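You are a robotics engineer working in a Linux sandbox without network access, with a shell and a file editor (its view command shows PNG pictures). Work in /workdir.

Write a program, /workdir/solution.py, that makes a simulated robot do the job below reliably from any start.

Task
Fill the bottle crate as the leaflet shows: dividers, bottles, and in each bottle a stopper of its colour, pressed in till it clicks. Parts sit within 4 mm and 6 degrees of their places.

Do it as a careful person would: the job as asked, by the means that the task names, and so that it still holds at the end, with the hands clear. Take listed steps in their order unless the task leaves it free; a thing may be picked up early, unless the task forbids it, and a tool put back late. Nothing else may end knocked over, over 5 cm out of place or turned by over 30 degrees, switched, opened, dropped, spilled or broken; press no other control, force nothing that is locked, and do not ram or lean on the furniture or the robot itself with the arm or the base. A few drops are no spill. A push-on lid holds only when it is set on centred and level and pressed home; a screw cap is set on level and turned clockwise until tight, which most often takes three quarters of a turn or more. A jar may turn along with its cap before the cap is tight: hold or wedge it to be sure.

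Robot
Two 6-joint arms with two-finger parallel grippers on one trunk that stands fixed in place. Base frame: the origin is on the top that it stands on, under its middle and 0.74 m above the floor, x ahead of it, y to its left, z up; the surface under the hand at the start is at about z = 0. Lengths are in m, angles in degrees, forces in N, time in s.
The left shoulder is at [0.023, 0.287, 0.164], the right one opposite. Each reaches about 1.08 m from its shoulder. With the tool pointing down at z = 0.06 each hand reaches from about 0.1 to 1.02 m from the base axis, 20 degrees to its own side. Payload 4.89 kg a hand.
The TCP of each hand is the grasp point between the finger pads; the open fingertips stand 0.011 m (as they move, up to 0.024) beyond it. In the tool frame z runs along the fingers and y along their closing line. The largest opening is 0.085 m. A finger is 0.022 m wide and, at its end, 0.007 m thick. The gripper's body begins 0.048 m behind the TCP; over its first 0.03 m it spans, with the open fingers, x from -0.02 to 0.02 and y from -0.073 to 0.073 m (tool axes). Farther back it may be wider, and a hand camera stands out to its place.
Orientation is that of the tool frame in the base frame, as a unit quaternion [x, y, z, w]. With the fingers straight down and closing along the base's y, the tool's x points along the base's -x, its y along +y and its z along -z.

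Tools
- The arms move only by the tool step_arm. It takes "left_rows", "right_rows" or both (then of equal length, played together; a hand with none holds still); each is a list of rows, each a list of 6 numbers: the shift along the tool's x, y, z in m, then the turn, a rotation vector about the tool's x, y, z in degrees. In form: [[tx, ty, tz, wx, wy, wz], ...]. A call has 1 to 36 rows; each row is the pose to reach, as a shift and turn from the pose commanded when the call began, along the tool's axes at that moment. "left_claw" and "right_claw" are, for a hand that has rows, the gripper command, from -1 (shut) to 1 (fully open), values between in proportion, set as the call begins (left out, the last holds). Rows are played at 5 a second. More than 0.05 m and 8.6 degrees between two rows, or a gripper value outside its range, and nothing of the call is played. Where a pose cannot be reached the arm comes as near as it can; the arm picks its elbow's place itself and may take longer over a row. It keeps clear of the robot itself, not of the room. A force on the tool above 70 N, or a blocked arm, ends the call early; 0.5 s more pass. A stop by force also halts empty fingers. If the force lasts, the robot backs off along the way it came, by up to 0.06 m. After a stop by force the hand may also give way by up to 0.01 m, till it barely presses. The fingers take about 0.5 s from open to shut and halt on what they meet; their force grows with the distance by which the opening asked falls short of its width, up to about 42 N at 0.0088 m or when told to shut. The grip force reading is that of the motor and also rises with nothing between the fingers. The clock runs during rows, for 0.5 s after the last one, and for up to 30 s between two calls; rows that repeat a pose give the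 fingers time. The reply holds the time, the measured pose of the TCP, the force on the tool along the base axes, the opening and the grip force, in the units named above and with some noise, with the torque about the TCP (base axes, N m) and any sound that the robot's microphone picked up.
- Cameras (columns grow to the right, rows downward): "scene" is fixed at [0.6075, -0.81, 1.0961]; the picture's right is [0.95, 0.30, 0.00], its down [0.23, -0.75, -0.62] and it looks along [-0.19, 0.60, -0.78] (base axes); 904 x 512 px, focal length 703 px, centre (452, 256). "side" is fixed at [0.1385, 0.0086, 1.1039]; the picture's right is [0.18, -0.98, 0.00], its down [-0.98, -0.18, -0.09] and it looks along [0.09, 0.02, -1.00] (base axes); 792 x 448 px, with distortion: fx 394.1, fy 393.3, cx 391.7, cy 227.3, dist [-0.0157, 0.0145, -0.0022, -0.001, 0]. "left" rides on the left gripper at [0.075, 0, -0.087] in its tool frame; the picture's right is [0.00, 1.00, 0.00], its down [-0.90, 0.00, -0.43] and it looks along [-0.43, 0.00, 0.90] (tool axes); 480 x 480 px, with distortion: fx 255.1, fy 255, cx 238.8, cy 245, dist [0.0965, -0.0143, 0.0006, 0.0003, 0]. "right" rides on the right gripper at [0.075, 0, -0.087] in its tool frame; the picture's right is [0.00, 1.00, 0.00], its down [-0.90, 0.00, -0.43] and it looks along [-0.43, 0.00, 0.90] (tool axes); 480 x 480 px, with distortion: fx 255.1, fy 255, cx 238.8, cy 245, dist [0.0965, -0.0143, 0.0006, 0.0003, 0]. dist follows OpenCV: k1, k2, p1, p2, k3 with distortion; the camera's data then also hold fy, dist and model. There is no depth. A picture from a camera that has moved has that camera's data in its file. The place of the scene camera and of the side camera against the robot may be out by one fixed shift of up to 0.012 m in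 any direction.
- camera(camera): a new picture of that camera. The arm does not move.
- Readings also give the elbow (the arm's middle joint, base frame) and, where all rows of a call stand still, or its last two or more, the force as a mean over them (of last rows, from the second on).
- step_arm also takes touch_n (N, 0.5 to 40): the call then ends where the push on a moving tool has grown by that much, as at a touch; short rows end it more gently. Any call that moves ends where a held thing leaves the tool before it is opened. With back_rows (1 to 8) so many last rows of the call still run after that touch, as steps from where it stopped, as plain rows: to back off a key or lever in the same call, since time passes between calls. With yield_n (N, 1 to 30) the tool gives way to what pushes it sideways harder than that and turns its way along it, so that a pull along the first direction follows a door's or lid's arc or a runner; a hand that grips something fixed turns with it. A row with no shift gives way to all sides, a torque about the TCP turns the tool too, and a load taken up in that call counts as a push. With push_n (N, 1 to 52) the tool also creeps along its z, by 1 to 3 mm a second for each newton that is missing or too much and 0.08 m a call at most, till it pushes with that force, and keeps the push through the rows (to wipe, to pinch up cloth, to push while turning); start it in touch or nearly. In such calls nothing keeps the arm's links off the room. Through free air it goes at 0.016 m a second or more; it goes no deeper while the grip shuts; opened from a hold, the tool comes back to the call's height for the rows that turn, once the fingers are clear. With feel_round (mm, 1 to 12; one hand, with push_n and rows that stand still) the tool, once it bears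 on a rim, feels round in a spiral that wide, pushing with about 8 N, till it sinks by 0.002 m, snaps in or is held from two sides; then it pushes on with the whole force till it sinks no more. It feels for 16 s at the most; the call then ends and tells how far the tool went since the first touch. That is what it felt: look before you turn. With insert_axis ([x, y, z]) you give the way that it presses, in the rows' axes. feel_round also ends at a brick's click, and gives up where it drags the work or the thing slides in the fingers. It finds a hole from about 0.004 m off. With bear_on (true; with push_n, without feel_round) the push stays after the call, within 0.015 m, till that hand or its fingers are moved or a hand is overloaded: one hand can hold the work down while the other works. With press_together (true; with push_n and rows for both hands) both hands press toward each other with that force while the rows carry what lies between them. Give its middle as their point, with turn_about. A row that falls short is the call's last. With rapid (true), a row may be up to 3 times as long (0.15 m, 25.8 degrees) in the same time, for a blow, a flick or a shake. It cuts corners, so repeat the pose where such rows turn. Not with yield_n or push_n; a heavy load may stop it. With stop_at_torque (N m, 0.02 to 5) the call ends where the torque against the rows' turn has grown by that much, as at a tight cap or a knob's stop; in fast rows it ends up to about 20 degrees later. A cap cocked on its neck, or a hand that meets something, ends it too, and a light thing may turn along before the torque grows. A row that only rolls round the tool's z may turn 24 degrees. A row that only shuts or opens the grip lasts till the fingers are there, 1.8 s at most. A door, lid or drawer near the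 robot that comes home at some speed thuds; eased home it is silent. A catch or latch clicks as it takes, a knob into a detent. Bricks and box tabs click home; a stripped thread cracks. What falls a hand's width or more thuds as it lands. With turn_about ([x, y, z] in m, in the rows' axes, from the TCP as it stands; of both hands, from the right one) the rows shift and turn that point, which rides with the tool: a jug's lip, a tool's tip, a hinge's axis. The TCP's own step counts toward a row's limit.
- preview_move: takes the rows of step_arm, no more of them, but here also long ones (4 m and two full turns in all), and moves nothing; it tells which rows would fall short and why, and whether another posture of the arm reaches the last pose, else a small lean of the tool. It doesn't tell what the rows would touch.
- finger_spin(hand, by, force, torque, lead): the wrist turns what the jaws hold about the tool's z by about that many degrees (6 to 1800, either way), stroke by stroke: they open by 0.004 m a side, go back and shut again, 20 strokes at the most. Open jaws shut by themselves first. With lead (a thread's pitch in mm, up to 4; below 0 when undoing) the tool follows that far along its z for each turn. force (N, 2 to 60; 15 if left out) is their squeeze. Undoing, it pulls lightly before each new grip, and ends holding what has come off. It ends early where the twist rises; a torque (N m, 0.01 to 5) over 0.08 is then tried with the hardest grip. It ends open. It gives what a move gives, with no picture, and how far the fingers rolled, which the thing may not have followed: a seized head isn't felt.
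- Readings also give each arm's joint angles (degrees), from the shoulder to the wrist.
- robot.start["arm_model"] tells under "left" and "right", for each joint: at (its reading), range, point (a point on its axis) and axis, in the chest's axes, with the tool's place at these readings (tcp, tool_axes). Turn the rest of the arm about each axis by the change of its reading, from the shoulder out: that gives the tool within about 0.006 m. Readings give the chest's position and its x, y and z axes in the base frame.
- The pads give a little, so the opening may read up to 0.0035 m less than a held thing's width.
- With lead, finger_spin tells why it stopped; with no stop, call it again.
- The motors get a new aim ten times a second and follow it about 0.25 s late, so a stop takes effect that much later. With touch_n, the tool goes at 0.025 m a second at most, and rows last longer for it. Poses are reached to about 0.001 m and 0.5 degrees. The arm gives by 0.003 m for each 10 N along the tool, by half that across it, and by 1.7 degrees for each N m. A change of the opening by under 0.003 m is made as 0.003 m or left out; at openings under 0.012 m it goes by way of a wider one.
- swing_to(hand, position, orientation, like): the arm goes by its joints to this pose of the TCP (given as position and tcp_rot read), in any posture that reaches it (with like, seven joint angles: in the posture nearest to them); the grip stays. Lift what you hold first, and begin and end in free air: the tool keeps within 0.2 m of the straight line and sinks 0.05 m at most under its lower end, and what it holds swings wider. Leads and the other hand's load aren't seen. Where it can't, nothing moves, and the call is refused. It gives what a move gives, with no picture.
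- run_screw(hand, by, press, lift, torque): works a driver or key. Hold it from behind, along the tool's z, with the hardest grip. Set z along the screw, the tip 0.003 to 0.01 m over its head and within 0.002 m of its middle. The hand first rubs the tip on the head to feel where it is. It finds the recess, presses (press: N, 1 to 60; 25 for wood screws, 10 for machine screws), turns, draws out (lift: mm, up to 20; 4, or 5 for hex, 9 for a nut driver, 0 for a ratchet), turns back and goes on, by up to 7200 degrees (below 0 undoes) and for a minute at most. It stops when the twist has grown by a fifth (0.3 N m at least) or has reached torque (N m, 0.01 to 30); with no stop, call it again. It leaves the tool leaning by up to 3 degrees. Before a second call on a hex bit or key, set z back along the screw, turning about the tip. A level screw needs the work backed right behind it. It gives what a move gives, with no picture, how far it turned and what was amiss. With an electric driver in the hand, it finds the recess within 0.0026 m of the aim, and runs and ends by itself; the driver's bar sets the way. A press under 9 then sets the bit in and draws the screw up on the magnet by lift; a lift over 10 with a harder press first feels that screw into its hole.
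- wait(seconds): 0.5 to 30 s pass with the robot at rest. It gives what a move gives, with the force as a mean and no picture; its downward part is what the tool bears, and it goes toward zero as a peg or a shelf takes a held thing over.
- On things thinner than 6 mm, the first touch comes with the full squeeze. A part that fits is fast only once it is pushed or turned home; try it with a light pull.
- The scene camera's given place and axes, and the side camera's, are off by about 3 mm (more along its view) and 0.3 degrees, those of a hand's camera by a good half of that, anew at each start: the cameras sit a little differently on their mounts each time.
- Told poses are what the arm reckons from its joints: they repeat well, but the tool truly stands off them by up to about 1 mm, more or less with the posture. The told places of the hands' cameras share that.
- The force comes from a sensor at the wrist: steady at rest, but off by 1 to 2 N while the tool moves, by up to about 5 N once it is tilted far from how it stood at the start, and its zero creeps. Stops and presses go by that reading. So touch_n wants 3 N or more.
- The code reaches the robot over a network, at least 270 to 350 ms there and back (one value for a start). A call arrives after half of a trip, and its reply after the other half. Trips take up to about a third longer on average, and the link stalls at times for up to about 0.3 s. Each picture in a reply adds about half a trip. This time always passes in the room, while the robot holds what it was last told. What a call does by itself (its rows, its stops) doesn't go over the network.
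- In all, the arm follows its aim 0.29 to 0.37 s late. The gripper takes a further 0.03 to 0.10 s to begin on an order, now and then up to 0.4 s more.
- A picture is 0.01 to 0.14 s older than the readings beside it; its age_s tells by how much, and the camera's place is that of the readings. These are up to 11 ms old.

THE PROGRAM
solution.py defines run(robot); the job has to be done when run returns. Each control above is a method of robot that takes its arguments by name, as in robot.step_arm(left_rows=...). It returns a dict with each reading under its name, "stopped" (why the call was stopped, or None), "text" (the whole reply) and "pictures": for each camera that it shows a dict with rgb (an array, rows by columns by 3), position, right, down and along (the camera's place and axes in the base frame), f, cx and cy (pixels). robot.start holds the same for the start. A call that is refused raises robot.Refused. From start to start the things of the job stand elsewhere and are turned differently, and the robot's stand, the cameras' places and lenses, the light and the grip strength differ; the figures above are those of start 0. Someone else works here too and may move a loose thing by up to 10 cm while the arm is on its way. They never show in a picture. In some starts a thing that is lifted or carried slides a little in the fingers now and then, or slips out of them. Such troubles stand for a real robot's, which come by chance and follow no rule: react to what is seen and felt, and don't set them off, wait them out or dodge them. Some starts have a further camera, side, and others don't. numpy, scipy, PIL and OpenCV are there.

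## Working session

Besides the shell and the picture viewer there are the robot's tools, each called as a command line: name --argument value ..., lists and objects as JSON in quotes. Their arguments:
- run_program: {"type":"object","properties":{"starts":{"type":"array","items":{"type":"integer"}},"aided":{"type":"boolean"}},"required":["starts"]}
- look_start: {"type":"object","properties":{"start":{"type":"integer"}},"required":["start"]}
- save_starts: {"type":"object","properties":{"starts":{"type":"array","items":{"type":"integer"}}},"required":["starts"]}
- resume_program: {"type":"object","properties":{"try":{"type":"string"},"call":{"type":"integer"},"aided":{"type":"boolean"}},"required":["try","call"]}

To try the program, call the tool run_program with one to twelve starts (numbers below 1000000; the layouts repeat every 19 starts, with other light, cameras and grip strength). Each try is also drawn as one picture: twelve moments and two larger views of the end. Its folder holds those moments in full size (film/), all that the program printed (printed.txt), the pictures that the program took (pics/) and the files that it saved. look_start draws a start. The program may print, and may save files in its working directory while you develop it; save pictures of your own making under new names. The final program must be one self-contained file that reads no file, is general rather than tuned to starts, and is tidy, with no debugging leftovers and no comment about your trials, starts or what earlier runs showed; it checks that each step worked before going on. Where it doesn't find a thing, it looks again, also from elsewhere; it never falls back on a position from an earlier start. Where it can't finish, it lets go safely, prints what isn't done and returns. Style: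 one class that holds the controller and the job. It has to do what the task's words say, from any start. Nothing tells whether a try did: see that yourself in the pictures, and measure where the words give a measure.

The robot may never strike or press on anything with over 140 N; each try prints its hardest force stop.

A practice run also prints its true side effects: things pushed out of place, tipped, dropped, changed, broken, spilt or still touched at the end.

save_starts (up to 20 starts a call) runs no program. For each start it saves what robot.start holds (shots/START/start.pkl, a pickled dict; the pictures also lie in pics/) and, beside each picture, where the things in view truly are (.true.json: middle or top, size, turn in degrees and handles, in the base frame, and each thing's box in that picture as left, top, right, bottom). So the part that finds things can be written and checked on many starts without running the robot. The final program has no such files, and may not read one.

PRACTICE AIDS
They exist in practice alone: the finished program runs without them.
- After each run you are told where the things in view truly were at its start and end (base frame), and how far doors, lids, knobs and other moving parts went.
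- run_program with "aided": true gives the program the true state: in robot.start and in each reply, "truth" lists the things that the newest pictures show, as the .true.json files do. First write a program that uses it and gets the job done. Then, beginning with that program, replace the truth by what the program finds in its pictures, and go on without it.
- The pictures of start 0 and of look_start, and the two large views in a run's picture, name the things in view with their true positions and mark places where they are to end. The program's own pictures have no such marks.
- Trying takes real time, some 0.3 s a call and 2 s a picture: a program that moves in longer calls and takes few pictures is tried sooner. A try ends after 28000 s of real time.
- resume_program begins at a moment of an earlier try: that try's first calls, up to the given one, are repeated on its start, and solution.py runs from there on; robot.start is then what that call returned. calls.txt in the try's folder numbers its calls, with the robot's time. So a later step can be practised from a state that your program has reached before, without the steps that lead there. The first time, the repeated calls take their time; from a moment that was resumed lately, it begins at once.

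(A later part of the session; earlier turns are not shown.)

View /workdir/runs/069_start140/film.png

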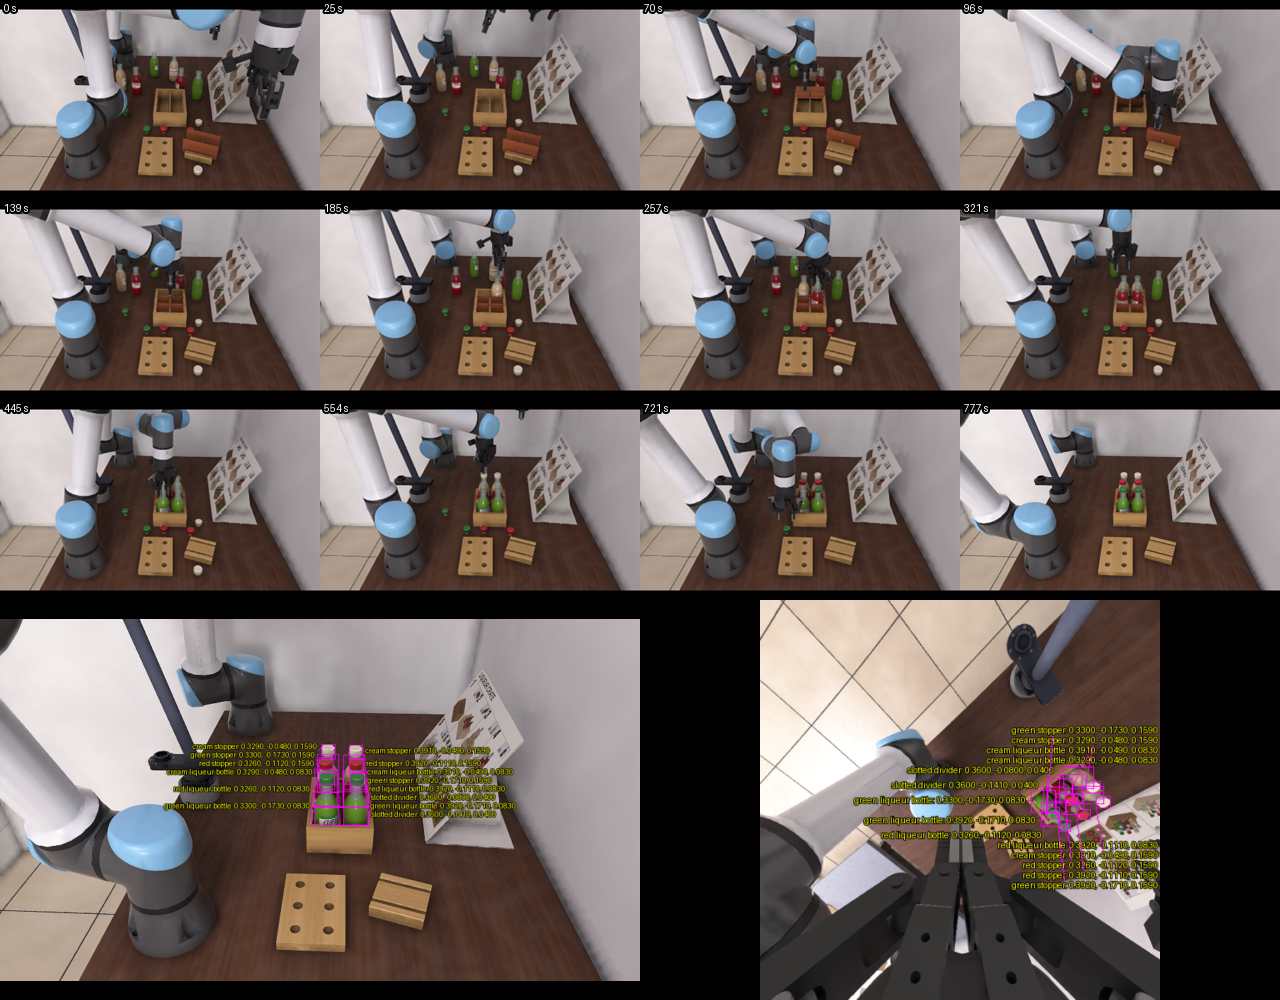

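```bash
cd /workdir && for d in runs/068_start136 runs/069_start140; do echo $d; n=$(grep -n " wait" $d/calls.txt | head -1 | cut -d: -f1); awk -v n=$n '$4=="camera"{k++} NR>=n-14&&NR<=n+6{print $0, ($4=="camera"?"pic "k:"")}' $d/calls.txt; ls $d/pics | head -12 | tr '\n' ' '; echo; done
```

```text
runs/068_start136
82 173.2 s step_arm 
83 175.0 s step_arm 
84 176.8 s step_arm 
85 177.2 s camera pic 17
86 178.8 s preview_move 
87 181.5 s step_arm 
88 181.8 s camera pic 18
89 184.1 s step_arm 
90 187.1 s step_arm 
91 188.9 s step_arm 
92 190.4 s step_arm 
93 190.9 s preview_move 
94 192.8 s step_arm 
95 194.6 s step_arm 
96 197.5 s wait 
97 198.5 s preview_move 
98 201.5 s step_arm 
99 201.9 s camera pic 19
100 203.1 s preview_move 
101 205.2 s step_arm 
102 205.6 s camera pic 20
000_left.json 000_left.png 000_right.json 000_right.png 000_scene.json 000_scene.png 000_side.json 000_side.png 003_left.json 003_left.png 007_right.json 007_right.png 
runs/069_start140
163 351.8 s step_arm 
164 353.5 s step_arm 
165 355.2 s step_arm 
166 355.6 s camera pic 30
167 357.3 s preview_move 
168 360.8 s step_arm 
169 361.1 s camera pic 31
170 363.0 s step_arm 
171 365.9 s step_arm 
172 368.0 s step_arm 
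173 369.4 s step_arm 
174 370.0 s preview_move 
175 371.6 s step_arm 
176 373.3 s step_arm 
177 376.1 s wait 
178 377.1 s preview_move 
179 382.7 s step_arm 
180 383.0 s camera pic 32
181 384.8 s preview_move 
182 385.6 s preview_move 
183 387.9 s step_arm 
000_left.json 000_left.png 000_right.json 000_right.png 000_scene.json 000_scene.png 000_side.json 000_side.png 003_left.json 003_left.png 007_right.json 007_right.png 
```

```bash
cd /workdir && python3 - <<'E'
import glob,cv2,numpy as np
rows=[]
for d,c in(('runs/068_start136',96),('runs/069_start140',177)):
    F=sorted(f for f in glob.glob(d+'/pics/*.png') if not f.split('/')[-1].startswith('000'))
    num=[int(f.split('/')[-1][:3]) for f in F]; i=np.searchsorted(num,c)
    ims=[]
    for f in F[i-1:i+3]:
        im=cv2.resize(cv2.imread(f),(380,380)); cv2.putText(im,d[-3:]+' '+f.split('/')[-1],(5,18),0,.55,(0,255,255),1); ims.append(im)
    rows.append(np.hstack(ims))
cv2.imwrite('v/slips.png',np.vstack(rows))
E
sed -n 103,116p runs/068_start136/calls.txt | tr '\n' ';'; echo; sed -n 183,205p runs/069_start140/calls.txt | tr '\n' ';'; echo; sed -n 128,162p runs/069_start140/calls.txt | tr '\n' ';'
```

```text
103 207.5 s preview_move;104 211.3 s step_arm;105 211.7 s camera;106 214.3 s preview_move;107 214.8 s preview_move;108 217.2 s step_arm;109 217.6 s preview_move;110 220.2 s step_arm;111 220.5 s camera;112 224.0 s step_arm;113 227.1 s step_arm;114 229.4 s step_arm;115 230.8 s step_arm;116 231.4 s preview_move;
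183 387.9 s step_arm;184 388.3 s preview_move;185 393.6 s step_arm;186 393.9 s camera;187 395.4 s preview_move;188 395.8 s preview_move;189 398.2 s step_arm;190 398.5 s preview_move;191 402.1 s step_arm;192 402.4 s camera;193 405.6 s preview_move;194 408.5 s step_arm;195 408.8 s preview_move;196 412.4 s step_arm;197 412.7 s camera;198 416.2 s step_arm;199 419.1 s step_arm;200 420.9 s step_arm;201 422.2 s step_arm;202 423.6 s preview_move;203 431.7 s step_arm;204 433.0 s step_arm;205 433.4 s camera;
128 271.2 s step_arm;129 272.7 s step_arm;130 273.1 s preview_move;131 279.1 s step_arm;132 279.4 s camera;133 282.4 s step_arm;134 286.7 s step_arm;135 290.3 s step_arm;136 292.2 s step_arm;137 292.6 s preview_move;138 296.0 s step_arm;139 296.3 s camera;140 298.1 s preview_move;141 299.9 s step_arm;142 300.2 s camera;143 303.3 s step_arm;144 307.7 s step_arm;145 312.2 s step_arm;146 314.6 s step_arm;147 316.3 s step_arm;148 318.1 s step_arm;149 318.4 s camera;150 320.8 s preview_move;151 323.2 s step_arm;152 323.6 s camera;153 325.7 s step_arm;154 328.6 s step_arm;155 330.4 s step_arm;156 331.7 s step_arm;157 332.1 s preview_move;158 337.5 s step_arm;159 337.8 s camera;160 340.3 s step_arm;161 344.7 s step_arm;162 349.2 s step_arm;
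```

View /workdir/v/slips.png

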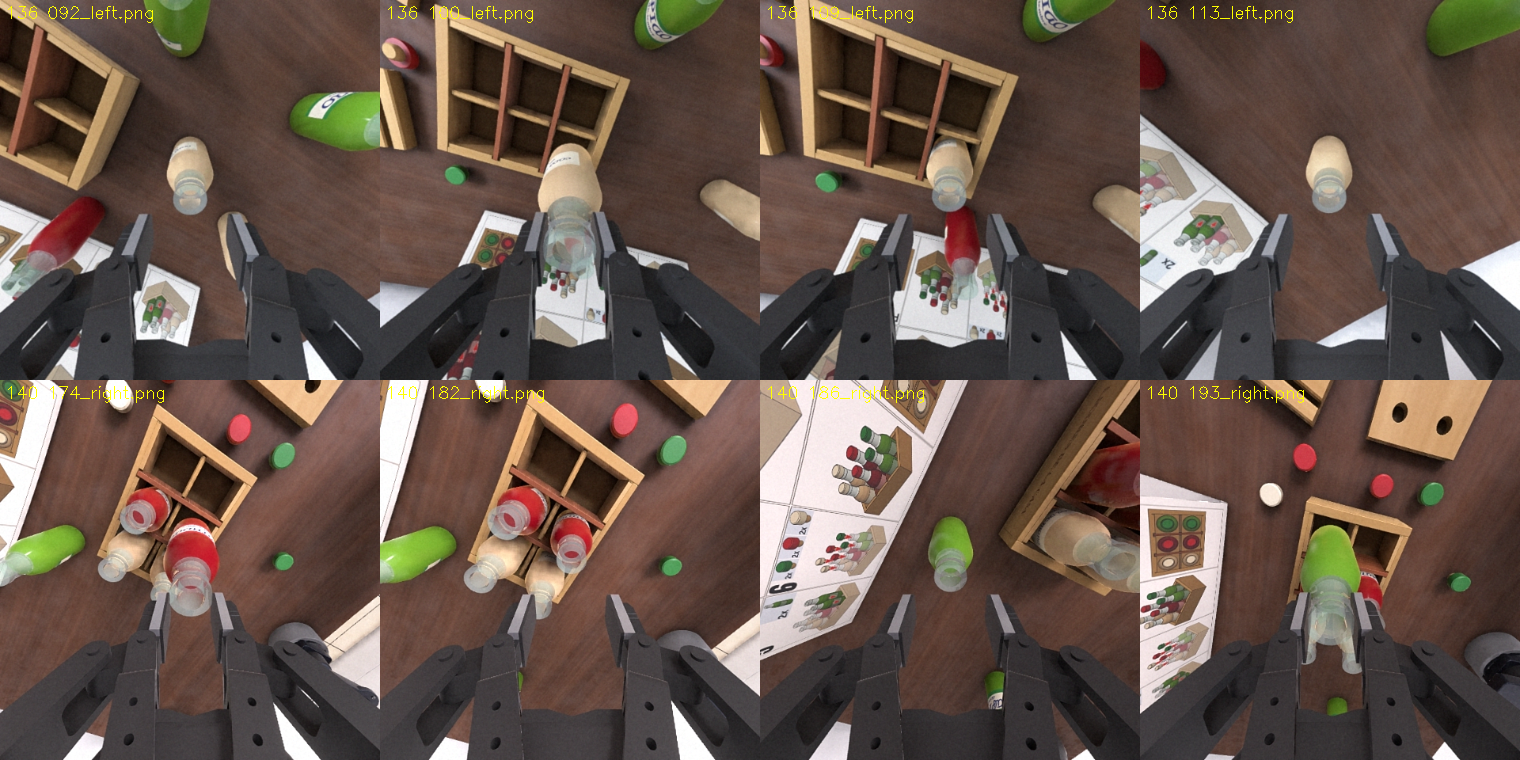

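```bash
cd /workdir && python3 - <<'E'
import glob,cv2,numpy as np
rows=[]
for d,i in(('runs/068_start136',17),('runs/069_start140',30)):
    F=sorted(f for f in glob.glob(d+'/pics/*.png') if not f.split('/')[-1].startswith('000'))
    ims=[]
    for f in F[i:i+5]:
        im=cv2.resize(cv2.imread(f),(340,340)); cv2.putText(im,d[-3:]+' '+f.split('/')[-1],(5,18),0,.55,(0,255,255),1); ims.append(im)
    rows.append(np.hstack(ims))
cv2.imwrite('v/slips.png',np.vstack(rows))
E
```

```text
(no output)
```

View /workdir/v/slips.png

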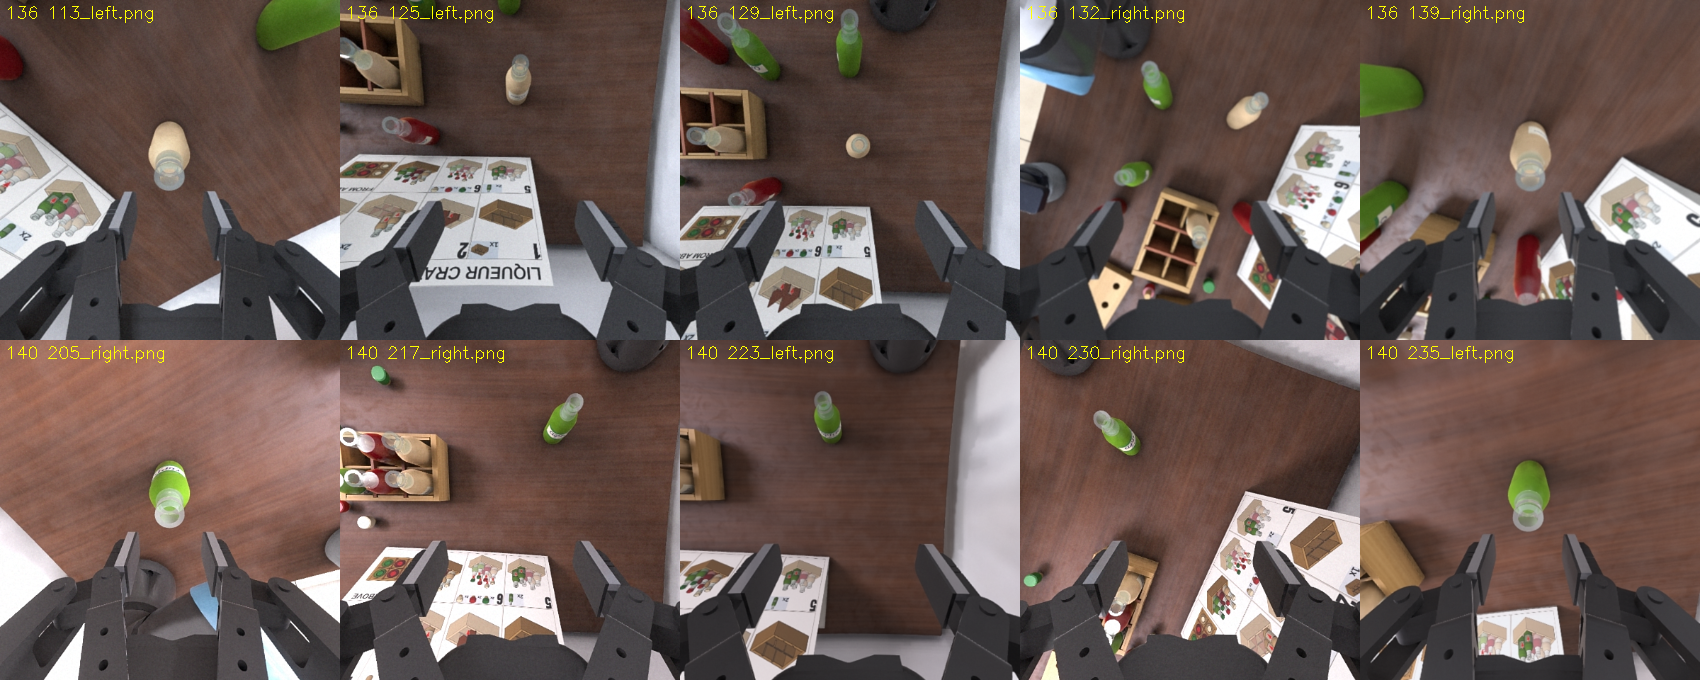

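```bash
cd /workdir && cmp solution.py runs/069_start144/solution.py && cmp solution.py runs/068_start135/solution.py && echo "same file as tried"; grep -nE "open\(|pickle|truth|imwrite|imread|np\.load|np\.save|TODO|debug|sleep" solution.py; grep -n "print(" solution.py; grep -nE "^(class|def) " solution.py; grep -niE "trial|earlier run|start [0-9]|layout" solution.py; awk 'length>110' solution.py | wc -l
```

```text
same file as tried
2087:                print(f"Trying again: {trouble}.")
2102:                print(f"The {hand} hand could not be withdrawn: {trouble}.")
2108:        print("Not done: " + ", ".join(names) + "." if left else "The crate is filled.")
15:class CrateFiller:
2111:def run(robot):
0
```

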